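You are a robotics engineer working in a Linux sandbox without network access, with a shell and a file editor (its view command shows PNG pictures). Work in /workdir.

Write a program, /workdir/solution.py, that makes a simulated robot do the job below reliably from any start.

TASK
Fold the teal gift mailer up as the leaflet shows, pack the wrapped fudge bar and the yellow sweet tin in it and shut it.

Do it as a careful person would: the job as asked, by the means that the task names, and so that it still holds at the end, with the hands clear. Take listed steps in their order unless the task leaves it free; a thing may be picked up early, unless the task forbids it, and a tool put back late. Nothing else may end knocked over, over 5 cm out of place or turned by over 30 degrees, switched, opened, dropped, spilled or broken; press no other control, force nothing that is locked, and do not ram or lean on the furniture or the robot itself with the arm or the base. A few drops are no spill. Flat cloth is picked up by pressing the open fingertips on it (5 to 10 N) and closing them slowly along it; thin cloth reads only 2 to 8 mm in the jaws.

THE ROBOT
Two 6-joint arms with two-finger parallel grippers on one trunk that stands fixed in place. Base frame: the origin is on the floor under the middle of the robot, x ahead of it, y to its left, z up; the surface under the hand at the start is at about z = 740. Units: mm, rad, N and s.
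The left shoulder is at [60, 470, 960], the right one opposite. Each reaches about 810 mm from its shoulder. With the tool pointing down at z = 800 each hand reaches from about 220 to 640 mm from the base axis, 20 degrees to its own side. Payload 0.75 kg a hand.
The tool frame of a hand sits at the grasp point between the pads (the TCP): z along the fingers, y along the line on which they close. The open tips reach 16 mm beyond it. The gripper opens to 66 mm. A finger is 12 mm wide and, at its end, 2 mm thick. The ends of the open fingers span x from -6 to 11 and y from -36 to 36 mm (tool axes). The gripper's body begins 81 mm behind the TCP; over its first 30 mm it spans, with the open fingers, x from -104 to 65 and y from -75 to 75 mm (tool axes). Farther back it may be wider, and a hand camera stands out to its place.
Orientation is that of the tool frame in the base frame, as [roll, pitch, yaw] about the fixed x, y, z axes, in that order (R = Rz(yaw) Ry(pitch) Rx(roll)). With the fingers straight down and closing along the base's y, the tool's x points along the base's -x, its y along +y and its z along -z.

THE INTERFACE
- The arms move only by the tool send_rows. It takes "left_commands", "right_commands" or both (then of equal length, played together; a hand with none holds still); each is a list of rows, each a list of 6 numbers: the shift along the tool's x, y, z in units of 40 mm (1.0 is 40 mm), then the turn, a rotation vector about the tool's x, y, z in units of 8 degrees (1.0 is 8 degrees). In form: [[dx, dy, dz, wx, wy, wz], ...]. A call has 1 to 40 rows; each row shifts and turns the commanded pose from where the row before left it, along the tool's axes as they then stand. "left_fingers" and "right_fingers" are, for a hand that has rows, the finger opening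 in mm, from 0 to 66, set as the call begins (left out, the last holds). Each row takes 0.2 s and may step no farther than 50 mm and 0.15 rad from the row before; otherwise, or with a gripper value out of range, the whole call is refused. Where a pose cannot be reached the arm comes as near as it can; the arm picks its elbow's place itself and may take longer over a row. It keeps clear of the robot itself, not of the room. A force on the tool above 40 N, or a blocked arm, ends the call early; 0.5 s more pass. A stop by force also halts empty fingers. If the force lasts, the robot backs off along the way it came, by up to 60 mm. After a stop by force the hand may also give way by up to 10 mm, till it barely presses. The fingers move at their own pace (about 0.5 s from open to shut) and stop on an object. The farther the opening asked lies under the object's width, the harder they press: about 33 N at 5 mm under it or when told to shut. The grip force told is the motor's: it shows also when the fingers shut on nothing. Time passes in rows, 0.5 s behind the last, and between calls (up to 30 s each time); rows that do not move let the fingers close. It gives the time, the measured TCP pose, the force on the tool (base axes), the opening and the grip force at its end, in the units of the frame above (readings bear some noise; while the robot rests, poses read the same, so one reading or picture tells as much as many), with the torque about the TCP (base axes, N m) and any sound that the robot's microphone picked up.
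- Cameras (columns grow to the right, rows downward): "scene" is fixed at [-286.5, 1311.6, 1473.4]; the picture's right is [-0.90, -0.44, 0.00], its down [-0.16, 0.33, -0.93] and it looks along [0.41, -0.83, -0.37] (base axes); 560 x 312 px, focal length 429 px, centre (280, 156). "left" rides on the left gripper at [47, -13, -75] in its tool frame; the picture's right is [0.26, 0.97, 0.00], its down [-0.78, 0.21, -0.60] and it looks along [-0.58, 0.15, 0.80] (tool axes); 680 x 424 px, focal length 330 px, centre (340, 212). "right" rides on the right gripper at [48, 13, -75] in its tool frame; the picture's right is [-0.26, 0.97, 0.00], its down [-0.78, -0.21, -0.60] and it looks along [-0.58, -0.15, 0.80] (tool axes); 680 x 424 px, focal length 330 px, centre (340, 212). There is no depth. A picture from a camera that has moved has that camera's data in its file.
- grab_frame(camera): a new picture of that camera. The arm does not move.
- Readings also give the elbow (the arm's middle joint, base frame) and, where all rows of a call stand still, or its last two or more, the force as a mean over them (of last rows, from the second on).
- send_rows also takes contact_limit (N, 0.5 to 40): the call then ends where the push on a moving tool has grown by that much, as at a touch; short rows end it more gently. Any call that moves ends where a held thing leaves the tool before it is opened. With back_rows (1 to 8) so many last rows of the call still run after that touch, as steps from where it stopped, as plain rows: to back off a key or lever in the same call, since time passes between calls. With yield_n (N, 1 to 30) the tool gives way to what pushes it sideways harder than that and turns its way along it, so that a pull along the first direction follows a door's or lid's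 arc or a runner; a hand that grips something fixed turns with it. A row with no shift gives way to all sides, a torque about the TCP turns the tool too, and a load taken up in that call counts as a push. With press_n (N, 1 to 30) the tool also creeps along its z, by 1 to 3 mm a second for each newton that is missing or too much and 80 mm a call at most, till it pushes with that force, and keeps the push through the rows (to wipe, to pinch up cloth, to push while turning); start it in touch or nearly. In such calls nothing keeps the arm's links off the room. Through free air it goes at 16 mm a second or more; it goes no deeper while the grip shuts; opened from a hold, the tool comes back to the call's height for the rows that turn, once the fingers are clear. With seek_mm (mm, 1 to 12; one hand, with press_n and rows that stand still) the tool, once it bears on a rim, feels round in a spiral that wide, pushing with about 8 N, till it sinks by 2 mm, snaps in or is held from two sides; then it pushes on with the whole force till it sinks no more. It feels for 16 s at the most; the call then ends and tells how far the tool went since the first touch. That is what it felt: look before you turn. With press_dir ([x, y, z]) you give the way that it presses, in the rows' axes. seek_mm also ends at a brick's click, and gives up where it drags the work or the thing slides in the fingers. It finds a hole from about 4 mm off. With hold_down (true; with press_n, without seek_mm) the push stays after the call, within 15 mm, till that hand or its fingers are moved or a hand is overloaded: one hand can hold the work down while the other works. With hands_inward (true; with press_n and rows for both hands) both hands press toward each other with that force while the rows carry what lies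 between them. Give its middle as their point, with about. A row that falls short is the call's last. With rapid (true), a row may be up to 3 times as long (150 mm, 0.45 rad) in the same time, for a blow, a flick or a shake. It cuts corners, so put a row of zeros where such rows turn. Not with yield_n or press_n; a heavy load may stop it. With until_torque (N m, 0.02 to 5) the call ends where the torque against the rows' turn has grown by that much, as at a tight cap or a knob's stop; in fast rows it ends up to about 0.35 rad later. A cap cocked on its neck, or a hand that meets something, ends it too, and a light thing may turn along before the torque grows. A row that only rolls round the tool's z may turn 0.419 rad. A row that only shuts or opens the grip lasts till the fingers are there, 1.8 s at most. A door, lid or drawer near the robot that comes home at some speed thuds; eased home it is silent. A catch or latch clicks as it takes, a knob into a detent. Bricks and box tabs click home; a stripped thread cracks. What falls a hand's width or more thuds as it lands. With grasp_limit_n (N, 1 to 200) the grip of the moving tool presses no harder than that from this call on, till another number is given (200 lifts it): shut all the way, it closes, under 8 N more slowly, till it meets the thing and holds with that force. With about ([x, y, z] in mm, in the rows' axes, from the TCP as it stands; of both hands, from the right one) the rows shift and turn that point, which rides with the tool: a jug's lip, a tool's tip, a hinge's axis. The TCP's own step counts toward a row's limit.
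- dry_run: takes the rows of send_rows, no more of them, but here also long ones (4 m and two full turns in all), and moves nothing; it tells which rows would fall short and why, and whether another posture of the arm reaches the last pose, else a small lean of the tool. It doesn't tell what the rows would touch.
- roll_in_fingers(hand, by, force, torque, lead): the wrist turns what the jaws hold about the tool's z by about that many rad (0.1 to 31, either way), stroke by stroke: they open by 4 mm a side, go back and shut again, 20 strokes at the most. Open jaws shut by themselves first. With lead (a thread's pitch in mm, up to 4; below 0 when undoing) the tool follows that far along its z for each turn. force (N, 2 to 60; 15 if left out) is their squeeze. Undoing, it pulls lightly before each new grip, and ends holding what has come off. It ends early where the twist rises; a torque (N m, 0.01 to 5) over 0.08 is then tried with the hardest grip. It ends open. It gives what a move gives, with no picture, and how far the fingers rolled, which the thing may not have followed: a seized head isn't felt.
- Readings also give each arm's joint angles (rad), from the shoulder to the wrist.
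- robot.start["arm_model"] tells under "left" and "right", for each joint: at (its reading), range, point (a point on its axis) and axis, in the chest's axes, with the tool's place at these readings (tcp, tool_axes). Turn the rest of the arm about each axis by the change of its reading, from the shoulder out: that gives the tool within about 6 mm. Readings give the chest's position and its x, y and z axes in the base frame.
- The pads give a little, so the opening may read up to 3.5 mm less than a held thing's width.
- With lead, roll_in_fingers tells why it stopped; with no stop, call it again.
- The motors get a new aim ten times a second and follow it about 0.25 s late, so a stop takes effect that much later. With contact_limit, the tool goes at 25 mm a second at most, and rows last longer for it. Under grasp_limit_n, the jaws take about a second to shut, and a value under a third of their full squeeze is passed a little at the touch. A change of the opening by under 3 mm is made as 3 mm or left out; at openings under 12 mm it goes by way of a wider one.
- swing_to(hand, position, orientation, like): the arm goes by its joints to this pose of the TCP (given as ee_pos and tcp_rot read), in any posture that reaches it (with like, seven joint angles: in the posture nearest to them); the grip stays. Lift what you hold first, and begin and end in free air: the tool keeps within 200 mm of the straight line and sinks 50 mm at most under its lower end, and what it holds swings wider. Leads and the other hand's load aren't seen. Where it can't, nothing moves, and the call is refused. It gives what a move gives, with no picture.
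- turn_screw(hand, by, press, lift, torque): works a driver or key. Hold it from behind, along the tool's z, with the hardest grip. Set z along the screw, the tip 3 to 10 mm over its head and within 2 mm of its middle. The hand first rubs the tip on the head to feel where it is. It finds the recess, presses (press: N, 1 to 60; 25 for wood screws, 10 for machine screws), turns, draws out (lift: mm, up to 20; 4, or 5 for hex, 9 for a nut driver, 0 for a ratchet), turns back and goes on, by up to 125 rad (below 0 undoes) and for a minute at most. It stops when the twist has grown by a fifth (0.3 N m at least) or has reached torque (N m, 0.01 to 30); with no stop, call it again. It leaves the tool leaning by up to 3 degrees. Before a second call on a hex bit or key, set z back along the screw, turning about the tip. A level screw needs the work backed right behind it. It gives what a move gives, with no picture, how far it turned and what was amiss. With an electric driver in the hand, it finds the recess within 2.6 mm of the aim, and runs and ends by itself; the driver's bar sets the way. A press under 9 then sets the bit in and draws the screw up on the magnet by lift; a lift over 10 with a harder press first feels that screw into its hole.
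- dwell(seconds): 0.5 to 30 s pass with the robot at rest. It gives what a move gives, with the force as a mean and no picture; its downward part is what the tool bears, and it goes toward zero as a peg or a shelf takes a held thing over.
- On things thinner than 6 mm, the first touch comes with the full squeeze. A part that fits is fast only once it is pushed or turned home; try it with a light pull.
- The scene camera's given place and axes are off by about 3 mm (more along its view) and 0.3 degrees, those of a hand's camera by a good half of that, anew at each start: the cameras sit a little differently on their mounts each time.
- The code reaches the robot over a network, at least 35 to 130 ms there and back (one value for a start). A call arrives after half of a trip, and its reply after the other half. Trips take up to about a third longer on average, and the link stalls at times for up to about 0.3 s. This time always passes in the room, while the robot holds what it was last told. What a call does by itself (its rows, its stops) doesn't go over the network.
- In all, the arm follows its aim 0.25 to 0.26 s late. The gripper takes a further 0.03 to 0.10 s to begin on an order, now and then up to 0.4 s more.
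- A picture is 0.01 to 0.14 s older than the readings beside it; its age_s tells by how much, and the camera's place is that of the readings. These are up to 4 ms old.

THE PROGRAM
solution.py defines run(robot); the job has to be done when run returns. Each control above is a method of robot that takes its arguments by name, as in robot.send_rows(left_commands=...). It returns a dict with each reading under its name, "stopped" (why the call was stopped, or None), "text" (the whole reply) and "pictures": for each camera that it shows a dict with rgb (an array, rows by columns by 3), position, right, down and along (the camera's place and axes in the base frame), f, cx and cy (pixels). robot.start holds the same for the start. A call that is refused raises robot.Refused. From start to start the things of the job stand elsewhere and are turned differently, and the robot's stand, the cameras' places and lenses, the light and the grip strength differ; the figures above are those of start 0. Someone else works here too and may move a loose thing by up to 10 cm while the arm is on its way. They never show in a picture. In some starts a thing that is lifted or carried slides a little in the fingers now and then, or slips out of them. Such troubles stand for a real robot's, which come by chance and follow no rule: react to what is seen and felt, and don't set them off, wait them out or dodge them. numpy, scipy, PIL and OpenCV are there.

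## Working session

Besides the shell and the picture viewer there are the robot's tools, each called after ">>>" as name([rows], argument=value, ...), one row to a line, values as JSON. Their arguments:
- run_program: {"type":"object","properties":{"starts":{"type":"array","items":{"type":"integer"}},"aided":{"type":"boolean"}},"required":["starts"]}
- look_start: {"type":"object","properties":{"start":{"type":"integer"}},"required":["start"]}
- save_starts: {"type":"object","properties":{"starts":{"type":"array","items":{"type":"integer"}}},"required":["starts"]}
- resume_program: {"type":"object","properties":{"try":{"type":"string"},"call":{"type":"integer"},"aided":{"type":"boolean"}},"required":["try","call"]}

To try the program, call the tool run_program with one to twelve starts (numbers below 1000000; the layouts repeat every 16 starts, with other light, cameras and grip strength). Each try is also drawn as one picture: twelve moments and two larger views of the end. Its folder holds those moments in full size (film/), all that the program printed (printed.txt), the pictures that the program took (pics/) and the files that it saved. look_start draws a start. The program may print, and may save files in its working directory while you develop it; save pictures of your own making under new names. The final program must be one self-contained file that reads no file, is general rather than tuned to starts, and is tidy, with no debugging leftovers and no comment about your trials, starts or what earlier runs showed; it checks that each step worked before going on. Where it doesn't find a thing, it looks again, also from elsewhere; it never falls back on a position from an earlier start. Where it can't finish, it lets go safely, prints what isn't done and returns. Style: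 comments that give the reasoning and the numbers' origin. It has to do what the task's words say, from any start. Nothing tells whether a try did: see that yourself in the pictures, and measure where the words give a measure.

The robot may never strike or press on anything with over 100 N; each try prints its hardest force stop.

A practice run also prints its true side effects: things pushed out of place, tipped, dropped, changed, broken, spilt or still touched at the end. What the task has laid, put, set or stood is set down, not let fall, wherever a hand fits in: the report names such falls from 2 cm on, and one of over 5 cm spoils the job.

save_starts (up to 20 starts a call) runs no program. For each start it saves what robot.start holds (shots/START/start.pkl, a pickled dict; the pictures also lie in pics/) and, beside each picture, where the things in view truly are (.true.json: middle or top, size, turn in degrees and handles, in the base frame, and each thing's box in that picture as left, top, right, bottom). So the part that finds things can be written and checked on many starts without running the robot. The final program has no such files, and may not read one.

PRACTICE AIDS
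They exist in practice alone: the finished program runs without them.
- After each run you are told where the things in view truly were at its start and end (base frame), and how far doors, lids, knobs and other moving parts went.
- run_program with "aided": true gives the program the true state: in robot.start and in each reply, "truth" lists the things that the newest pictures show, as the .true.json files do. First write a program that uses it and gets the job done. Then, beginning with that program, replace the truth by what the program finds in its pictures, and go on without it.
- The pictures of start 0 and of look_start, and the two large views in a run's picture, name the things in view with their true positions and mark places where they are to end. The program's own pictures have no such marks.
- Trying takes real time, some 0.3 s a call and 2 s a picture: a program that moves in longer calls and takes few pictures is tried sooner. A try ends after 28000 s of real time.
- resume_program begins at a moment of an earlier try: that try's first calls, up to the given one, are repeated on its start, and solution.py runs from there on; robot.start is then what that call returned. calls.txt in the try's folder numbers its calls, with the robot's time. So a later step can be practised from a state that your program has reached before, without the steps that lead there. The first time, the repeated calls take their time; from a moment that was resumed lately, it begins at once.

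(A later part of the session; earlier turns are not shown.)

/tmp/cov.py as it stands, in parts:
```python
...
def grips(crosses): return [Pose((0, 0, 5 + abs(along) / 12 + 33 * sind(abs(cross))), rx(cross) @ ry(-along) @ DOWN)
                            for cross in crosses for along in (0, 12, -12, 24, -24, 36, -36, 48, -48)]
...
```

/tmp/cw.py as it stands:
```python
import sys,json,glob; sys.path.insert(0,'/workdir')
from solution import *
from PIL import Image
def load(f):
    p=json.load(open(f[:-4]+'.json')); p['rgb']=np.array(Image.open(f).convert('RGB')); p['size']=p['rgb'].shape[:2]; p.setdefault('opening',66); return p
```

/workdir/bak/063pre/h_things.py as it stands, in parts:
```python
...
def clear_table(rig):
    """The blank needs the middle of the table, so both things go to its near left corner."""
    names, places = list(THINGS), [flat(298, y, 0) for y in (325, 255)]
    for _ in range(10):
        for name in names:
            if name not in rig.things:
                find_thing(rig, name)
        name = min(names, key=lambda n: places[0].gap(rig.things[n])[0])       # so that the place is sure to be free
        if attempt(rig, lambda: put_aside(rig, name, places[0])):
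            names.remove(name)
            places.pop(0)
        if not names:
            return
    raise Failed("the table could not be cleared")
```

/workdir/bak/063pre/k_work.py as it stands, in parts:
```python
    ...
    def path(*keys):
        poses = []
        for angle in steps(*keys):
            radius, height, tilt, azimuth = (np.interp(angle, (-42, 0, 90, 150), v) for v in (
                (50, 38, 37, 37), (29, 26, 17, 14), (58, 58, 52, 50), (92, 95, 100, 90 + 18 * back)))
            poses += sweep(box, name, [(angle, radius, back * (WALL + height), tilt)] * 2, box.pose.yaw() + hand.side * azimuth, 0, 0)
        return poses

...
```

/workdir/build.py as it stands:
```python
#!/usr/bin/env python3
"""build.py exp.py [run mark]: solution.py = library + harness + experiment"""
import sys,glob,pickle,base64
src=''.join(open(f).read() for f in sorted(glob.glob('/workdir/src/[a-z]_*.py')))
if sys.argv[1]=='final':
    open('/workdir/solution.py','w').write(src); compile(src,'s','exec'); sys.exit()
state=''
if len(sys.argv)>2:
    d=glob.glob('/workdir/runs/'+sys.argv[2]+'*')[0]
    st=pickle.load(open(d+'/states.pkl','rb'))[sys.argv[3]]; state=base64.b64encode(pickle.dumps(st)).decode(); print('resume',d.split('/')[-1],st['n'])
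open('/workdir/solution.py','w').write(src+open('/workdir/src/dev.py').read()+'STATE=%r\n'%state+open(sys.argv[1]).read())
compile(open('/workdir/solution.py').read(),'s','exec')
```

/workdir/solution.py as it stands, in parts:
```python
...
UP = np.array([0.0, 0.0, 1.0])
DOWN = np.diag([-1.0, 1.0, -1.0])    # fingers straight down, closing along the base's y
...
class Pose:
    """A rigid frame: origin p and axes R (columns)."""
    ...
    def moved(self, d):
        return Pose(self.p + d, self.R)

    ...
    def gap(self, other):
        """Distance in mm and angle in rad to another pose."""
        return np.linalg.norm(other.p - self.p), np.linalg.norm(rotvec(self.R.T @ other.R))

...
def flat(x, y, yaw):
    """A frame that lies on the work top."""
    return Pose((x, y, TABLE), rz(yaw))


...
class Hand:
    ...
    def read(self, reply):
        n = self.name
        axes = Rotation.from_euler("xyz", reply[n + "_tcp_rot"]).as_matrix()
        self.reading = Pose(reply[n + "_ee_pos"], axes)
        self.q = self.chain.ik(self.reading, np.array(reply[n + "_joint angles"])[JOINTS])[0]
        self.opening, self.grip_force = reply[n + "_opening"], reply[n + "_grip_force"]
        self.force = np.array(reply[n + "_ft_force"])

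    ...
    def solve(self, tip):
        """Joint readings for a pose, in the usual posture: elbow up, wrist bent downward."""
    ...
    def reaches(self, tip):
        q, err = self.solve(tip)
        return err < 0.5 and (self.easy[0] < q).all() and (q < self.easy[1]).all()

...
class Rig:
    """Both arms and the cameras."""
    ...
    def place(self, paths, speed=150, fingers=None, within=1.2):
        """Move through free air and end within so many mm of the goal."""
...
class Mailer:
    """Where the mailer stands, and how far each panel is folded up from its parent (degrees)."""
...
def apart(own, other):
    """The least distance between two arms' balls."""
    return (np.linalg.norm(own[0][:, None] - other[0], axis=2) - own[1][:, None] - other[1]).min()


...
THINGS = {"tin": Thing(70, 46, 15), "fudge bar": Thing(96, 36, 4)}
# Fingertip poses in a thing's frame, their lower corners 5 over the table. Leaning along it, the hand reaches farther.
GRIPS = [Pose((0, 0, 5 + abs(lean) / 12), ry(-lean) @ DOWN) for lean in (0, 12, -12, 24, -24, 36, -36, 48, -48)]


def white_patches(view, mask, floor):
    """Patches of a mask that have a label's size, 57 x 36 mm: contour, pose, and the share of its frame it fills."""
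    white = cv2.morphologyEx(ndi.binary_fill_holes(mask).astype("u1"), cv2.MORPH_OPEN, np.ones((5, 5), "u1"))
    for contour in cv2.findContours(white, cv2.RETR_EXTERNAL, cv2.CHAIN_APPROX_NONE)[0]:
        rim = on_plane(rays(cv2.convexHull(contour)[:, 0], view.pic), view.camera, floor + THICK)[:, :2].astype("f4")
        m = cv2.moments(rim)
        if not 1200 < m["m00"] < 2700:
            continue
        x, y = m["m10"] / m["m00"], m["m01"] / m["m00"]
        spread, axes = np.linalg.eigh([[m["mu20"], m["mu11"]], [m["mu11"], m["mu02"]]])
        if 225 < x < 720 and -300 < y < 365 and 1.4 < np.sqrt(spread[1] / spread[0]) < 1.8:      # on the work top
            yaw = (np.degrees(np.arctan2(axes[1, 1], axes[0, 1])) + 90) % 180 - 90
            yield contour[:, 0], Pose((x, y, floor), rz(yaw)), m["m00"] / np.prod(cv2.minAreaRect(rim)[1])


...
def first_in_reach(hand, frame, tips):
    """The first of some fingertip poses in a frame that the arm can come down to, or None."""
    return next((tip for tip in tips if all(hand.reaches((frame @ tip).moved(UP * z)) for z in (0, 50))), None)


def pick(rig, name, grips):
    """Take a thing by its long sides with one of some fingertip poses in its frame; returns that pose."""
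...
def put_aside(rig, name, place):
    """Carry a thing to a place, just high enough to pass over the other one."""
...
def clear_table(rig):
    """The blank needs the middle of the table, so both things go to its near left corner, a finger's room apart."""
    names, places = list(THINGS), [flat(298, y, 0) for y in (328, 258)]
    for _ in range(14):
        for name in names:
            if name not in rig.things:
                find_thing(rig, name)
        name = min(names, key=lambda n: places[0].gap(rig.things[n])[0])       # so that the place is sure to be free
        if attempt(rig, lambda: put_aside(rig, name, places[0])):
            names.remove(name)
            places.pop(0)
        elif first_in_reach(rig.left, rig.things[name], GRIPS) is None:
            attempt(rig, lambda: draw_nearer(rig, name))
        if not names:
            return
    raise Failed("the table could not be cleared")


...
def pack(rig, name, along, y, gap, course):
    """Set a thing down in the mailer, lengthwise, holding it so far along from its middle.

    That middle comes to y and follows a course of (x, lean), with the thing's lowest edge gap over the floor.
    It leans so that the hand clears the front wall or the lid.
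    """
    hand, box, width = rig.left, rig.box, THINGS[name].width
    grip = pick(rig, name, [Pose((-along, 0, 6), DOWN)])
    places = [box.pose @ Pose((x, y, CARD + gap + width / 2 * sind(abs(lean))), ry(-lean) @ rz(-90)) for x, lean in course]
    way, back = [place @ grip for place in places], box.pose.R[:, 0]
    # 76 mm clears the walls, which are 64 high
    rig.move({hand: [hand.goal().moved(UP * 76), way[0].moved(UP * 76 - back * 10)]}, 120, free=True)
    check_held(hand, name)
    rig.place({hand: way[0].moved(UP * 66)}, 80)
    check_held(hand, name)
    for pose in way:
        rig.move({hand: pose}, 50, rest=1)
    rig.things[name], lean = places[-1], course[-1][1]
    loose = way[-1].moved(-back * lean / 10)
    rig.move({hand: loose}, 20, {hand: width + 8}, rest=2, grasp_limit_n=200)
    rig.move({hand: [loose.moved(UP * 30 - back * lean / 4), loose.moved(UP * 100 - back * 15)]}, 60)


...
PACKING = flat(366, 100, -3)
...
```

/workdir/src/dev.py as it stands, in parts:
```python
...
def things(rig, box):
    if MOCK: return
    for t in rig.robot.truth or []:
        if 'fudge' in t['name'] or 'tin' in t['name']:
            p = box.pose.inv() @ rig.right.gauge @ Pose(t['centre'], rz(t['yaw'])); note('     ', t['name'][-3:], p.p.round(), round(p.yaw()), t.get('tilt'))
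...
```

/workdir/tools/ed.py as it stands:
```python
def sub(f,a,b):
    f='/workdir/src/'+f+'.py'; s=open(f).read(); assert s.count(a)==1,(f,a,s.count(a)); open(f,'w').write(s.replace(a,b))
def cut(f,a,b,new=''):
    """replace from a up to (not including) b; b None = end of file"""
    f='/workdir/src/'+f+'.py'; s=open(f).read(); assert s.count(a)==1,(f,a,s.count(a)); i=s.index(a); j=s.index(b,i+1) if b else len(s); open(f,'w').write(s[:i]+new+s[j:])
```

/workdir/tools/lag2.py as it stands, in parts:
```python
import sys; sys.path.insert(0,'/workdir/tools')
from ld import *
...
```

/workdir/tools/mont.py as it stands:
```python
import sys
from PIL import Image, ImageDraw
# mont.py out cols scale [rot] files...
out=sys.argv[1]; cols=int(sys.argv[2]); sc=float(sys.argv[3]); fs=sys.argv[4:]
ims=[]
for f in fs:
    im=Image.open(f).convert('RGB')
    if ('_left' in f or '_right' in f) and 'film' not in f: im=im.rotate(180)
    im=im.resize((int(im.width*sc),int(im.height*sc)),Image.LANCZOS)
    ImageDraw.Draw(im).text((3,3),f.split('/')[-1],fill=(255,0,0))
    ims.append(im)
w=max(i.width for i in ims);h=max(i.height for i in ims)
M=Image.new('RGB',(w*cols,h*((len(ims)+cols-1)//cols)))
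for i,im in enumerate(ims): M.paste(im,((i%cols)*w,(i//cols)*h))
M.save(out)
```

```bash
cd /workdir && cat > /tmp/t3.py <<'EOF'
import glob,numpy as np
for d in sorted(glob.glob('runs/089_*')+glob.glob('runs/096_*')+glob.glob('runs/097_*')):
    L=[l.split() for l in open(d+'/calls.txt') if l[0].isdigit()]
    t=np.array([0]+[float(l[1]) for l in L]); dt=np.diff(t); k=[l[3] for l in L]
    out=[]
    for i in range(len(L)-8):
        # back_off pattern: short hold, grip, draw back
        if all(x=='send_rows' for x in k[i:i+3]) and 0.6<dt[i]<1.15 and 0.85<dt[i+1]<1.35 and 0.75<dt[i+2]<2.1 and (k[i-1]=='grab_frame' or k[i-2]=='grab_frame' or k[i-3]=='grab_frame') and (t[i]<200 or 800<t[i]<1000) and all(x=='send_rows' for x in k[i:i+5]) and dt[i+3]<1.15 and dt[i+4]<1.35:
            out.append((int(t[i]),' '.join('L' if k[j]=='grab_frame' else '%.1f'%dt[j] for j in range(i-4,i+5))))
    print(d[5:],out[:4])
EOF
python3 /tmp/t3.py
```

```text
089_start112 []
089_start113 []
089_start114 []
089_start115 [(137, '3.3 L 2.5 3.4 0.8 1.1 1.8 0.8 1.0'), (189, '1.0 1.6 L 1.4 1.0 1.3 0.8 1.0 0.9'), (197, '0.9 1.7 L 1.3 1.0 1.3 0.8 1.0 0.7')]
089_start116 []
089_start117 []
089_start118 []
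089_start119 []
089_start120 []
089_start121 []
089_start122 []
089_start123 []
096_start124 [(999, '4.9 L 6.1 1.4 0.9 1.0 1.4 1.0 1.0')]
096_start125 [(932, '5.0 L 6.5 1.3 0.8 1.3 1.0 1.0 0.9')]
096_start126 []
096_start127 []
096_start128 []
096_start129 []
096_start130 []
096_start131 []
096_start132 []
096_start133 [(966, '4.9 L 6.2 1.4 0.9 0.9 1.4 1.1 1.0')]
096_start134 []
096_start135 [(92, '3.0 L 2.5 0.9 0.8 0.9 1.8 0.7 0.9'), (965, '5.0 L 6.3 1.3 0.8 1.3 1.0 0.9 0.9')]
097_start127 []
097_start128 []
097_start136 []
097_start137 [(923, '5.0 L 6.3 1.4 0.9 1.3 1.0 0.9 1.0')]
097_start138 []
097_start139 [(869, 'L 3.0 L 2.7 0.7 1.0 1.8 0.7 1.2'), (884, '3.1 L 1.6 L 0.9 1.0 0.8 1.1 1.0'), (909, '3.0 L 1.5 L 0.9 0.9 0.8 1.0 0.9'), (934, '3.1 L 1.6 L 0.9 1.0 0.8 0.9 1.0')]
097_start140 []
097_start141 []
097_start142 []
097_start143 []
097_start144 []
097_start145 []
```

```bash
cd /workdir && cat > /tmp/e2.py <<'EOF'
import sys; sys.path.insert(0,'/workdir/tools')
from ed import *
sub('h_things','''for lean in (0, 12, -12, 24, -24, 36, -36, 48, -48)]
''','''for lean in (0, 12, -12, 24, -24, 36, -36, 48, -48)]
# Places at the table's left edge that the mailer never needs, a finger's room apart.
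PARKING = [flat(298, 328, 0), flat(298, 258, 0), flat(405, 328, 0)]
''')
sub('h_things','if 225 < x < 720 and -300 < y < 365 and','if 212 < x < 720 and -300 < y < 375 and')
sub('h_things','''    """The blank needs the middle of the table, so both things go to its near left corner, a finger's room apart."""
    names, places = list(THINGS), [flat(298, y, 0) for y in (328, 258)]''','''    """The blank needs the middle of the table, so both things go to its near left corner."""
    names, places = list(THINGS), list(PARKING)''')
sub('l_close','''    hand, box, width = rig.left, rig.box, THINGS[name].width
    grip = pick(rig, name, [Pose((-along, 0, 6), DOWN)])
''','''    hand, box, width, grip = rig.left, rig.box, THINGS[name].width, Pose((-along, 0, 6), DOWN)
    if not first_in_reach(hand, rig.things[name], [grip]):       # moved to where only another grip gets at it
        other, = (pose for key, pose in rig.things.items() if key != name)
        put_aside(rig, name, max(PARKING, key=lambda place: place.gap(other)[0]))
    pick(rig, name, [grip])
''')
EOF
python3 /tmp/e2.py && ./build.py final && awk 'length>125' solution.py | wc -l && cat > /tmp/t2.py <<'EOF'
exec(open('/tmp/cw.py').read())
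import pickle
class R: pass
r=R(); r.start=pickle.load(open(sorted(glob.glob('shots/*/start.pkl'))[0],'rb'))
rig=Rig(r); h=rig.left
for p in PARKING:
    print(p.p,[int(h.solve((p@g).moved(UP*24))[1]<0.5 and h.solve(p@g)[1]<0.5) for g in GRIPS], bool(first_in_reach(h,p,[Pose((-14,0,6),DOWN)])))
for yaw in (0,40,-40,89):
  for x,y in ((225,362),(252,359),(225,330),(240,345)):
    g=first_in_reach(h,flat(x,y,yaw),GRIPS)
    print(yaw,x,y,g and GRIPS.index(g), g and h.reaches(flat(x,y,yaw)@g@Pose((25,0,-80),np.eye(3))))
EOF
python3 /tmp/t2.py; cp solution.py bak/solution_098.py; rm -rf bak/098; cp -r src bak/098
```

```text
0
[298. 328. 740.] [1, 1, 1, 1, 1, 1, 1, 0, 1] True
[298. 258. 740.] [1, 1, 1, 1, 1, 1, 1, 1, 1] True
[405. 328. 740.] [1, 1, 1, 1, 1, 1, 1, 1, 1] True
0 225 362 2 True
0 252 359 0 True
0 225 330 2 True
0 240 345 0 True
40 225 362 2 True
40 252 359 0 True
40 225 330 1 True
40 240 345 0 True
-40 225 362 2 True
-40 252 359 0 True
-40 225 330 0 True
-40 240 345 0 True
89 225 362 1 True
89 252 359 0 True
89 225 330 1 True
89 240 345 1 True
```

>>> run_program(starts=[139])

```text
start 139: the program ran to its end; ended at 1136 s after 525 calls; force stops 1, the hardest at 40 N; side effects: none; picture: runs/098_start139/film.png
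truly, at the start (base frame, mm): teal gift mailer middle [287.0, -144.0, 741.0], turned -103.0 degrees; wrapped fudge bar middle [329.0, 167.0, 749.0], turned 12.0 degrees; teal gift mailer inside top [291.0, -145.0, 743.0], turned -103.0 degrees; yellow sweet tin middle [569.0, 105.0, 749.0], turned -5.0 degrees; teal gift mailer right back ear middle [342.0, -269.0, 741.0], turned to 0.0 degrees (shut 90.0, open 0.0); teal gift mailer back wall middle [369.0, -164.0, 741.0], turned to -0.0 degrees (shut 90.0, open 0.0); teal gift mailer right lid wing middle [426.0, -280.0, 741.0], turned to 0.0 degrees (shut 90.0, open 0.0); teal gift mailer right outer wall middle [259.0, -260.0, 741.0], turned to -0.0 degrees (shut 90.0, open 0.0); teal gift mailer lid middle [449.0, -183.0, 741.0], turned to -0.0 degrees (shut 90.0, open 0.0); teal gift mailer right wall top middle [251.0, -293.0, 741.0], turned to 0.0 degrees (shut 90.0, open 0.0); teal gift mailer right inner wall middle [244.0, -325.0, 741.0], turned to 0.0 degrees (shut 90.0, open 0.0); teal gift mailer right front ear middle [181.0, -231.0, 741.0], turned to -0.0 degrees (shut 90.0, open 0.0); teal gift mailer left back ear middle [392.0, -58.0, 741.0], turned to 0.0 degrees (shut 90.0, open 0.0); teal gift mailer front wall middle [205.0, -125.0, 741.0], turned to -0.0 degrees (shut 90.0, open 0.0); teal gift mailer tuck flap middle [525.0, -201.0, 741.0], turned to -0.0 degrees (shut 90.0, open 0.0); teal gift mailer left lid wing middle [472.0, -86.0, 741.0], turned to 0.0 degrees (shut 90.0, open 0.0)
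truly, at the end (base frame, mm): teal gift mailer left wall top middle [366.0, 179.0, 803.0], turned to 87.3 degrees (shut 90.0, open 0.0); teal gift mailer left lid wing middle [367.0, 170.0, 778.0], turned to 90.5 degrees (shut 90.0, open 0.0); teal gift mailer lid middle [363.0, 94.0, 800.0], turned to 91.3 degrees (shut 90.0, open 0.0); teal gift mailer left outer wall middle [366.0, 182.0, 772.0], turned to 89.5 degrees (shut 90.0, open 0.0); teal gift mailer left inner wall middle [366.0, 175.0, 773.0], turned to 92.0 degrees (shut 90.0, open 0.0); teal gift mailer front wall middle [309.0, 95.0, 772.0], turned to 89.2 degrees (shut 90.0, open 0.0); teal gift mailer tuck flap middle [312.0, 95.0, 771.0], turned to 88.3 degrees (shut 90.0, open 0.0); teal gift mailer back wall middle [416.0, 92.0, 772.0], turned to 91.2 degrees (shut 90.0, open 0.0); teal gift mailer right wall top middle [360.0, 8.0, 802.0], turned to 94.9 degrees (shut 90.0, open 0.0); teal gift mailer right lid wing middle [361.0, 17.0, 778.0], turned to 90.7 degrees (shut 90.0, open 0.0); teal gift mailer right inner wall middle [360.0, 12.0, 772.0], turned to 85.5 degrees (shut 90.0, open 0.0); teal gift mailer right outer wall middle [360.0, 5.0, 772.0], turned to 89.6 degrees (shut 90.0, open 0.0); leaflet middle [540.0, -551.0, 873.0], turned -101.0 degrees
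truly, parts that move: teal gift mailer right back ear turns from 90 (shut) to 0 (open) degrees: 0 at the start, -36.2 to 155.5 on the way, 89.5 at the end; teal gift mailer back wall turns from 90 (shut) to 0 (open) degrees: -0 at the start, -0 to 151 on the way, 91.2 at the end; teal gift mailer right lid wing turns from 90 (shut) to 0 (open) degrees: 0 at the start, 0 to 172 on the way, 90.7 at the end; teal gift mailer right outer wall turns from 90 (shut) to 0 (open) degrees: -0 at the start, -0 to 90.4 on the way, 89.6 at the end; teal gift mailer lid turns from 90 (shut) to 0 (open) degrees: -0 at the start, -55.8 to 91.4 on the way, 91.3 at the end; teal gift mailer right wall top turns from 90 (shut) to 0 (open) degrees: 0 at the start, -0.1 to 98.8 on the way, 94.9 at the end; teal gift mailer right inner wall turns from 90 (shut) to 0 (open) degrees: 0 at the start, 0 to 121.3 on the way, 85.5 at the end; teal gift mailer right front ear turns from 90 (shut) to 0 (open) degrees: -0 at the start, -43.4 to 162.2 on the way, 89.5 at the end
The mailer is folded, packed and shut.
```

```bash
cd /workdir && cat > /tmp/t4.py <<'EOF'
import numpy as np
L=[l.split() for l in open('runs/098_start139/calls.txt') if l[0].isdigit()]
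t=np.array([0]+[float(l[1]) for l in L]); dt=np.diff(t)
print(' '.join('[%s L]'%L[i][0] if L[i][3]=='grab_frame' else '%.1f'%dt[i] for i in range(365,460)))
EOF
python3 /tmp/t4.py; cd runs/098_start139/pics; ls *.png | tail -32 | tr '\n' ' '; python3 /workdir/tools/mont.py /tmp/m.png 4 0.47 $(ls *_left.png | awk -F_ '$1>430 && $1<530' | head -16)
```

```text
2.4 8.7 1.2 0.7 2.4 1.8 3.9 [373 L] 3.1 [375 L] 2.2 2.8 2.6 [379 L] 4.3 1.6 5.0 3.2 8.1 [385 L] 0.9 1.3 1.4 3.8 1.7 [391 L] 4.0 [393 L] 3.0 [395 L] 2.5 0.8 0.9 3.4 4.6 0.9 0.8 0.8 2.1 1.3 2.4 2.9 [408 L] 3.3 [410 L] 3.3 [412 L] 3.0 [414 L] 2.7 0.8 0.8 3.3 4.6 1.0 0.9 0.7 2.2 1.6 1.3 2.4 2.6 [428 L] 3.3 [430 L] 2.0 3.7 [433 L] 5.9 1.8 0.7 0.8 1.3 4.4 5.0 [441 L] 5.8 1.9 0.7 1.4 7.6 3.0 1.8 4.8 [450 L] 6.3 1.4 0.7 0.8 1.3 1.0 1.0 0.9 1.0 1.2
336_right.png 363_right.png 365_right.png 371_right.png 381_left.png 393_left.png 395_left.png 420_left.png 422_left.png 426_left.png 432_left.png 439_left.png 441_left.png 443_left.png 456_left.png 458_left.png 460_left.png 462_left.png 477_left.png 479_left.png 482_right.png 491_left.png 500_left.png 516_left.png 518_left.png 525_right.png 538_right.png 544_left.png 567_left.png 570_left.png 575_left.png 577_left.png 
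```

View /tmp/m.png

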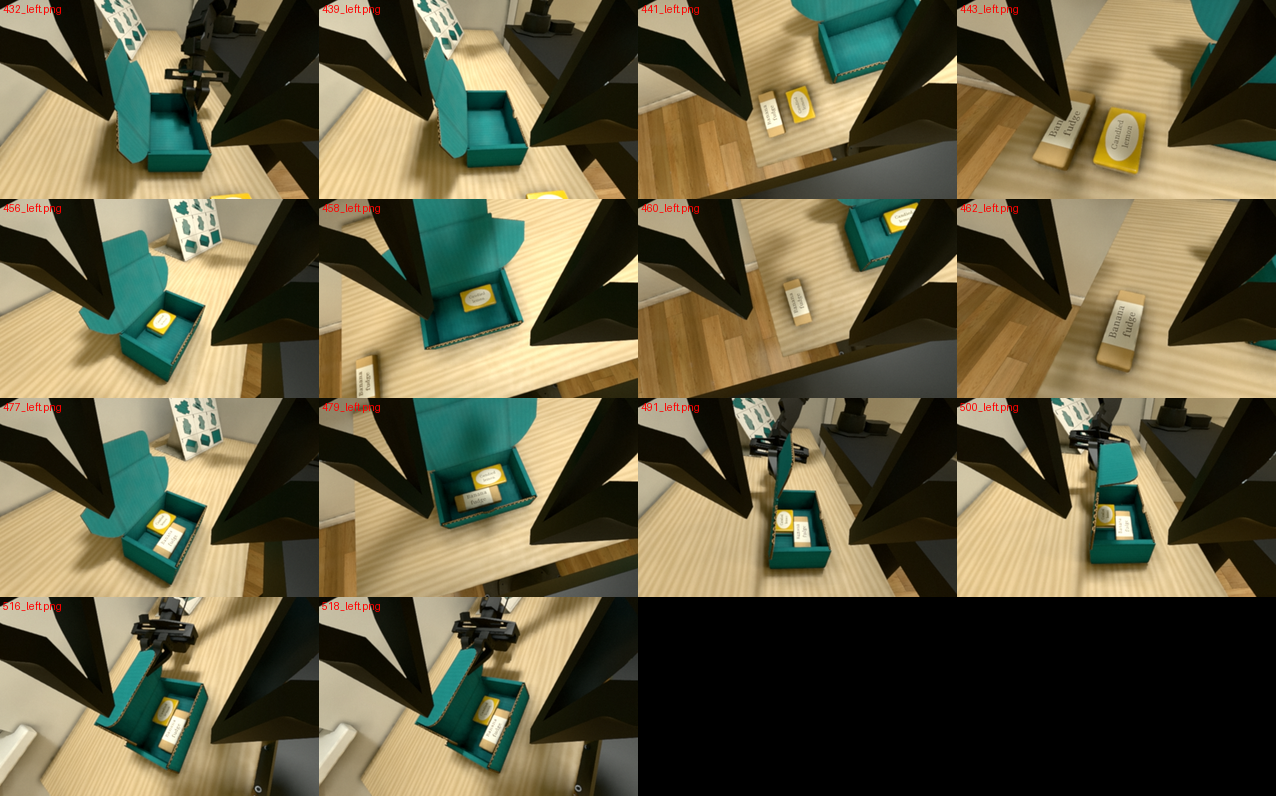

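```bash
cd /workdir && cat > /tmp/t5.py <<'EOF'
import sys,glob,pickle; sys.path.insert(0,'/workdir')
import solution as S
from solution import *
class R: pass
r=R(); r.start=pickle.load(open(sorted(glob.glob('shots/*/start.pkl'))[0],'rb'))
rig=Rig(r); rig.box=Mailer(PACKING)
class Stop(Exception): pass
def pa(rig,name,place): print('  put_aside',name,place.p)
def pk(rig,name,grips): print('  pick',name,grips[0].p); raise Stop
S.put_aside,S.pick=pa,pk
for name,how,things in (("fudge bar",(14,11,4,[(-22,-9),(-13,0)]),{"fudge bar":flat(252,359,0),"tin":flat(395,65,-90)}),
    ("fudge bar",(14,11,4,[(-22,-9),(-13,0)]),{"fudge bar":flat(298,328,0),"tin":flat(395,65,-90)}),
    ("tin",(0,-26,1,[(25.5,20)]),{"tin":flat(235,355,0),"fudge bar":flat(298,258,0)}),
    ("tin",(0,-26,1,[(25.5,20)]),{"tin":flat(298,258,0),"fudge bar":flat(298,328,0)})):
    rig.things=things; print(name,things[name].p)
    try: pack(rig,name,*how)
    except Stop: pass
EOF
python3 /tmp/t5.py
cat > /tmp/t6.py <<'EOF'
import numpy as np,sys
def seq(d):
    L=[l.split() for l in open('runs/%s/calls.txt'%d) if l[0].isdigit()]
    t=np.array([0]+[float(l[1]) for l in L]); dt=np.diff(t)
    s=''
    for i in range(len(L)):
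        if 480<t[i]<860: s+= ('\n%4d %4.0f: '%(i+1,t[i+1])) if L[i][3]=='grab_frame' else '%.1f '%dt[i]
    print(d,s)
for d in ('098_start139','097_start138'): seq(d)
EOF
python3 /tmp/t6.py
```

```text
fudge bar [252. 359. 740.]
  put_aside fudge bar [298. 328. 740.]
  pick fudge bar [-14.   0.   6.]
fudge bar [298. 328. 740.]
  pick fudge bar [-14.   0.   6.]
tin [235. 355. 740.]
  put_aside tin [405. 328. 740.]
  pick tin [0. 0. 6.]
tin [298. 258. 740.]
  pick tin [0. 0. 6.]
098_start139 0.8 
 235  487: 0.8 1.4 1.2 3.8 1.6 
 241  496: 5.4 1.6 0.8 0.7 1.6 2.2 3.7 
 249  512: 7.6 1.3 0.8 0.7 0.8 3.2 3.9 2.0 8.6 
 259  541: 2.8 
 261  544: 7.5 1.4 0.8 0.7 0.8 3.2 2.0 2.3 7.9 
 271  571: 4.7 3.6 2.7 2.7 
 276  584: 8.3 1.6 0.7 0.8 0.7 2.4 1.8 3.3 4.1 2.8 8.3 
 288  619: 3.0 
 290  622: 3.6 2.0 3.5 
 294  632: 4.3 3.2 2.3 1.4 3.8 3.3 3.0 1.6 1.7 1.3 0.8 1.6 1.3 3.0 2.8 3.6 1.3 2.4 8.7 1.2 0.7 2.5 2.0 7.6 
 319  697: 3.5 
 321  701: 1.4 1.4 1.3 3.4 1.7 
 327  710: 5.5 1.5 0.9 0.9 0.7 1.4 1.2 3.1 
 336  725: 5.9 1.6 0.7 0.8 0.8 2.5 1.8 4.0 4.0 2.7 8.2 
 348  758: 2.6 
 350  761: 0.9 7.5 3.2 2.7 1.6 1.5 0.8 1.5 0.8 1.4 1.3 3.0 2.7 3.6 1.4 2.4 8.7 1.2 0.7 2.4 1.8 3.9 
 373  816: 3.1 
 375  819: 2.2 2.8 2.6 
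 379  827: 4.3 1.6 5.0 3.2 8.1 
 385  849: 0.9 1.3 1.4 3.8 1.7 
 391  858: 4.0 
097_start138 1.3 0.8 0.8 0.9 3.1 3.8 1.9 8.7 
 236  508: 2.6 
 238  511: 8.7 1.4 0.8 0.7 3.2 2.0 2.4 8.0 
 247  538: 4.7 3.6 2.7 2.8 
 252  552: 8.3 1.6 0.8 0.7 2.2 1.8 3.4 4.0 2.7 8.3 
 263  586: 3.1 
 265  589: 3.7 2.2 3.5 
 269  598: 4.3 3.2 2.4 1.4 3.8 3.2 3.2 1.9 1.1 1.3 1.3 1.4 1.2 3.0 2.8 3.5 1.4 2.4 8.7 1.2 0.7 0.8 2.4 1.7 7.7 
 295  664: 3.4 
 297  668: 1.8 1.3 1.4 3.4 1.7 
 303  677: 5.5 1.6 1.0 0.7 0.9 1.3 1.2 3.1 
 312  692: 6.0 1.5 0.8 0.7 2.6 1.8 4.0 4.0 2.7 8.2 
 323  725: 2.6 
 325  728: 0.8 5.3 3.2 2.7 2.2 1.5 0.8 1.3 0.9 1.4 3.0 2.8 3.5 1.4 2.4 8.7 1.2 0.7 2.4 1.8 7.8 
 347  783: 3.6 
 349  787: 3.1 2.8 2.6 
 353  796: 5.9 1.5 5.0 3.2 8.1 
 359  819: 0.8 1.5 1.2 3.8 1.6 
 365  828: 4.1 
 367  832: 3.0 
 369  835: 2.6 0.7 0.8 1.0 3.3 4.8 1.0 0.7 0.8 0.9 2.1 1.2 2.4 2.8 
```

```bash
cd /workdir && cat > /tmp/e3.py <<'EOF'
import sys; sys.path.insert(0,'/workdir/tools')
from ed import *
sub('l_close','''    if not first_in_reach(hand, rig.things[name], [grip]):       # moved''','''    if first_in_reach(hand, rig.things[name], [grip]) is None:      # moved''')
EOF
python3 /tmp/e3.py && ./build.py final && python3 /tmp/t5.py | head -4; awk 'length>125' solution.py | wc -l; grep -c "development harness" solution.py; grep -nE "open\(|print\(|truth" solution.py; cp solution.py bak/solution_099.py; cp -r src bak/099
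```

```text
fudge bar [252. 359. 740.]
  put_aside fudge bar [298. 328. 740.]
  pick fudge bar [-14.   0.   6.]
fudge bar [298. 328. 740.]
0
0
1917:def reopen(rig, hand):
2164:            reopen(rig, left)
2195:        print("The mailer is folded, packed and shut.")
2197:        print("Stopped, as %s. Not done: %s." % (trouble, "; ".join(name for name, _ in todo)))
```

>>> run_program(starts=[146,147,148,149,150,151,152,153,154,155,156,157])

```text
start 146: the program ran to its end; ended at 1100 s after 497 calls; force stops 0; side effects: none; picture: runs/099_start146/film.png
truly, at the start (base frame, mm): teal gift mailer middle [305.0, -172.0, 741.0], turned -62.0 degrees; wrapped fudge bar middle [311.0, 168.0, 749.0], turned -29.0 degrees; teal gift mailer inside top [309.0, -170.0, 743.0], turned -62.0 degrees; yellow sweet tin middle [553.0, 108.0, 749.0], turned 19.0 degrees; teal gift mailer right wall top middle [376.0, -307.0, 741.0], turned to 0.0 degrees (shut 90.0, open 0.0); teal gift mailer right outer wall middle [360.0, -277.0, 741.0], turned to -0.0 degrees (shut 90.0, open 0.0); teal gift mailer right inner wall middle [391.0, -337.0, 741.0], turned to 0.0 degrees (shut 90.0, open 0.0); teal gift mailer right back ear middle [428.0, -230.0, 741.0], turned to 0.0 degrees (shut 90.0, open 0.0); teal gift mailer right front ear middle [282.0, -306.0, 741.0], turned to -0.0 degrees (shut 90.0, open 0.0); teal gift mailer right lid wing middle [499.0, -182.0, 741.0], turned to 0.0 degrees (shut 90.0, open 0.0); teal gift mailer back wall middle [380.0, -133.0, 741.0], turned to -0.0 degrees (shut 90.0, open 0.0); teal gift mailer front wall middle [231.0, -211.0, 741.0], turned to 0.0 degrees (shut 90.0, open 0.0); teal gift mailer lid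 middle [452.0, -95.0, 741.0], turned to -0.0 degrees (shut 90.0, open 0.0); teal gift mailer left inner wall middle [219.0, -7.0, 741.0], turned to 0.0 degrees (shut 90.0, open 0.0); teal gift mailer left back ear middle [328.0, -37.0, 741.0], turned to 0.0 degrees (shut 90.0, open 0.0); teal gift mailer left wall top middle [234.0, -36.0, 741.0], turned to 0.0 degrees (shut 90.0, open 0.0)
truly, at the end (base frame, mm): teal gift mailer middle [372.0, 103.0, 741.0], turned -93.0 degrees; teal gift mailer left wall top middle [377.0, 188.0, 803.0], turned to 86.4 degrees (shut 90.0, open 0.0); teal gift mailer lid middle [372.0, 103.0, 800.0], turned to 91.3 degrees (shut 90.0, open 0.0); teal gift mailer left lid wing middle [377.0, 180.0, 778.0], turned to 90.8 degrees (shut 90.0, open 0.0); teal gift mailer left inner wall middle [377.0, 184.0, 773.0], turned to 92.9 degrees (shut 90.0, open 0.0); teal gift mailer left outer wall middle [377.0, 192.0, 772.0], turned to 89.6 degrees (shut 90.0, open 0.0); teal gift mailer front wall middle [318.0, 106.0, 772.0], turned to 89.2 degrees (shut 90.0, open 0.0); teal gift mailer tuck flap middle [321.0, 106.0, 771.0], turned to 88.3 degrees (shut 90.0, open 0.0); teal gift mailer back wall middle [425.0, 100.0, 772.0], turned to 91.2 degrees (shut 90.0, open 0.0); teal gift mailer right wall top middle [367.0, 18.0, 802.0], turned to 93.8 degrees (shut 90.0, open 0.0); teal gift mailer right inner wall middle [367.0, 22.0, 772.0], turned to 85.6 degrees (shut 90.0, open 0.0); teal gift mailer right outer wall middle [367.0, 15.0, 772.0], turned to 89.6 degrees (shut 90.0, open 0.0); leaflet middle [540.0, -586.0, 873.0], turned -86.0 degrees
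truly, parts that move: teal gift mailer right wall top turns from 90 (shut) to 0 (open) degrees: 0 at the start, -0.1 to 97.3 on the way, 93.8 at the end; teal gift mailer right outer wall turns from 90 (shut) to 0 (open) degrees: -0 at the start, -0 to 90.4 on the way, 89.6 at the end; teal gift mailer right inner wall turns from 90 (shut) to 0 (open) degrees: 0 at the start, 0 to 116.8 on the way, 85.6 at the end; teal gift mailer right back ear turns from 90 (shut) to 0 (open) degrees: 0 at the start, -32.9 to 154.4 on the way, 89.5 at the end; teal gift mailer right front ear turns from 90 (shut) to 0 (open) degrees: -0 at the start, -34.4 to 152.4 on the way, 89.5 at the end; teal gift mailer right lid wing turns from 90 (shut) to 0 (open) degrees: 0 at the start, 0 to 172 on the way, 92.4 at the end; teal gift mailer back wall turns from 90 (shut) to 0 (open) degrees: -0 at the start, -0 to 150.1 on the way, 91.2 at the end; teal gift mailer front wall turns from 90 (shut) to 0 (open) degrees: 0 at the start, 0 to 148.6 on the way, 89.2 at the end
The mailer is folded, packed and shut.

start 147: the program ran to its end; ended at 1088 s after 509 calls; force stops 0; side effects: none; picture: runs/099_start147/film.png
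truly, at the start (base frame, mm): teal gift mailer middle [379.0, -180.0, 741.0], turned -81.0 degrees; wrapped fudge bar middle [359.0, 131.0, 749.0], turned -33.0 degrees; teal gift mailer inside top [382.0, -179.0, 743.0], turned -81.0 degrees; yellow sweet tin middle [540.0, 78.0, 749.0], turned 23.0 degrees; teal gift mailer front wall middle [296.0, -193.0, 741.0], turned to 0.0 degrees (shut 90.0, open 0.0); teal gift mailer back wall middle [462.0, -167.0, 741.0], turned to -0.0 degrees (shut 90.0, open 0.0); teal gift mailer right outer wall middle [397.0, -298.0, 741.0], turned to -0.0 degrees (shut 90.0, open 0.0); teal gift mailer right front ear middle [314.0, -300.0, 741.0], turned to -0.0 degrees (shut 90.0, open 0.0); teal gift mailer left outer wall middle [360.0, -63.0, 741.0], turned to -0.0 degrees (shut 90.0, open 0.0); teal gift mailer right back ear middle [477.0, -274.0, 741.0], turned to 0.0 degrees (shut 90.0, open 0.0); teal gift mailer left front ear middle [280.0, -86.0, 741.0], turned to -0.0 degrees (shut 90.0, open 0.0); teal gift mailer right wall top middle [403.0, -331.0, 741.0], turned to 0.0 degrees (shut 90.0, open 0.0); teal gift mailer left back ear middle [443.0, -60.0, 741.0], turned to 0.0 degrees (shut 90.0, open 0.0); teal gift mailer left wall top middle [354.0, -29.0, 741.0], turned to 0.0 degrees (shut 90.0, open 0.0); teal gift mailer lid middle [543.0, -154.0, 741.0], turned to -0.0 degrees (shut 90.0, open 0.0); teal gift mailer right inner wall middle [408.0, -364.0, 741.0], turned to 0.0 degrees (shut 90.0, open 0.0)
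truly, at the end (base frame, mm): teal gift mailer middle [369.0, 102.0, 741.0], turned -92.0 degrees; teal gift mailer left wall top middle [372.0, 187.0, 803.0], turned to 89.3 degrees (shut 90.0, open 0.0); teal gift mailer left lid wing middle [373.0, 178.0, 778.0], turned to 91.0 degrees (shut 90.0, open 0.0); teal gift mailer lid middle [369.0, 102.0, 800.0], turned to 91.3 degrees (shut 90.0, open 0.0); teal gift mailer left outer wall middle [372.0, 190.0, 772.0], turned to 89.5 degrees (shut 90.0, open 0.0); teal gift mailer front wall middle [315.0, 104.0, 772.0], turned to 89.2 degrees (shut 90.0, open 0.0); teal gift mailer tuck flap middle [318.0, 104.0, 771.0], turned to 88.2 degrees (shut 90.0, open 0.0); teal gift mailer back wall middle [422.0, 100.0, 772.0], turned to 91.2 degrees (shut 90.0, open 0.0); teal gift mailer right wall top middle [366.0, 16.0, 802.0], turned to 94.9 degrees (shut 90.0, open 0.0); teal gift mailer right inner wall middle [366.0, 20.0, 772.0], turned to 85.4 degrees (shut 90.0, open 0.0); teal gift mailer right outer wall middle [366.0, 13.0, 772.0], turned to 89.6 degrees (shut 90.0, open 0.0); leaflet middle [605.0, -574.0, 873.0], turned -90.0 degrees
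truly, parts that move: teal gift mailer front wall turns from 90 (shut) to 0 (open) degrees: 0 at the start, 0 to 151.3 on the way, 89.2 at the end; teal gift mailer back wall turns from 90 (shut) to 0 (open) degrees: -0 at the start, -0 to 148.8 on the way, 91.2 at the end; teal gift mailer right outer wall turns from 90 (shut) to 0 (open) degrees: -0 at the start, -0 to 90.4 on the way, 89.6 at the end; teal gift mailer right front ear turns from 90 (shut) to 0 (open) degrees: -0 at the start, -45.3 to 155.5 on the way, 89.5 at the end; teal gift mailer left outer wall turns from 90 (shut) to 0 (open) degrees: -0 at the start, -0 to 90.4 on the way, 89.5 at the end; teal gift mailer right back ear turns from 90 (shut) to 0 (open) degrees: 0 at the start, -28.3 to 157.5 on the way, 89.5 at the end; teal gift mailer left front ear turns from 90 (shut) to 0 (open) degrees: -0 at the start, -45.3 to 151.6 on the way, 89.5 at the end; teal gift mailer right wall top turns from 90 (shut) to 0 (open) degrees: 0 at the start, -0.1 to 94.9 on the way, 94.9 at the end
The mailer is folded, packed and shut.

start 148: the program ran to its end; ended at 1138 s after 513 calls; force stops 0; side effects: none; picture: runs/099_start148/film.png
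truly, at the start (base frame, mm): teal gift mailer middle [272.0, -151.0, 741.0], turned -93.0 degrees; wrapped fudge bar middle [307.0, 142.0, 749.0], turned 5.0 degrees; teal gift mailer inside top [276.0, -151.0, 743.0], turned -93.0 degrees; yellow sweet tin middle [496.0, 116.0, 749.0], turned 43.0 degrees; teal gift mailer left inner wall middle [281.0, 35.0, 741.0], turned to 0.0 degrees (shut 90.0, open 0.0); teal gift mailer left wall top middle [279.0, 2.0, 741.0], turned to 0.0 degrees (shut 90.0, open 0.0); teal gift mailer left outer wall middle [278.0, -32.0, 741.0], turned to -0.0 degrees (shut 90.0, open 0.0); teal gift mailer right back ear middle [349.0, -263.0, 741.0], turned to 0.0 degrees (shut 90.0, open 0.0); teal gift mailer back wall middle [356.0, -155.0, 741.0], turned to -0.0 degrees (shut 90.0, open 0.0); teal gift mailer right lid wing middle [433.0, -259.0, 741.0], turned to 0.0 degrees (shut 90.0, open 0.0); teal gift mailer left front ear middle [195.0, -38.0, 741.0], turned to -0.0 degrees (shut 90.0, open 0.0); teal gift mailer right outer wall middle [266.0, -270.0, 741.0], turned to -0.0 degrees (shut 90.0, open 0.0); teal gift mailer left back ear middle [360.0, -47.0, 741.0], turned to 0.0 degrees (shut 90.0, open 0.0); teal gift mailer right wall top middle [264.0, -304.0, 741.0], turned to 0.0 degrees (shut 90.0, open 0.0); teal gift mailer lid middle [438.0, -159.0, 741.0], turned to -0.0 degrees (shut 90.0, open 0.0); teal gift mailer right inner wall middle [262.0, -337.0, 741.0], turned to 0.0 degrees (shut 90.0, open 0.0)
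truly, at the end (base frame, mm): teal gift mailer middle [364.0, 104.0, 741.0], turned -91.0 degrees; teal gift mailer left wall top middle [364.0, 189.0, 803.0], turned to 88.5 degrees (shut 90.0, open 0.0); teal gift mailer left lid wing middle [365.0, 180.0, 778.0], turned to 90.9 degrees (shut 90.0, open 0.0); teal gift mailer lid middle [364.0, 104.0, 800.0], turned to 91.4 degrees (shut 90.0, open 0.0); teal gift mailer left outer wall middle [364.0, 192.0, 772.0], turned to 89.5 degrees (shut 90.0, open 0.0); teal gift mailer left inner wall middle [364.0, 185.0, 773.0], turned to 90.8 degrees (shut 90.0, open 0.0); teal gift mailer front wall middle [310.0, 104.0, 772.0], turned to 89.2 degrees (shut 90.0, open 0.0); teal gift mailer tuck flap middle [313.0, 104.0, 771.0], turned to 88.2 degrees (shut 90.0, open 0.0); teal gift mailer back wall middle [417.0, 103.0, 772.0], turned to 91.1 degrees (shut 90.0, open 0.0); teal gift mailer right wall top middle [363.0, 18.0, 802.0], turned to 93.8 degrees (shut 90.0, open 0.0); teal gift mailer right lid wing middle [364.0, 27.0, 778.0], turned to 91.3 degrees (shut 90.0, open 0.0); teal gift mailer right inner wall middle [363.0, 22.0, 772.0], turned to 85.5 degrees (shut 90.0, open 0.0); teal gift mailer right outer wall middle [363.0, 15.0, 772.0], turned to 89.6 degrees (shut 90.0, open 0.0); leaflet middle [578.0, -569.0, 873.0], turned -85.0 degrees
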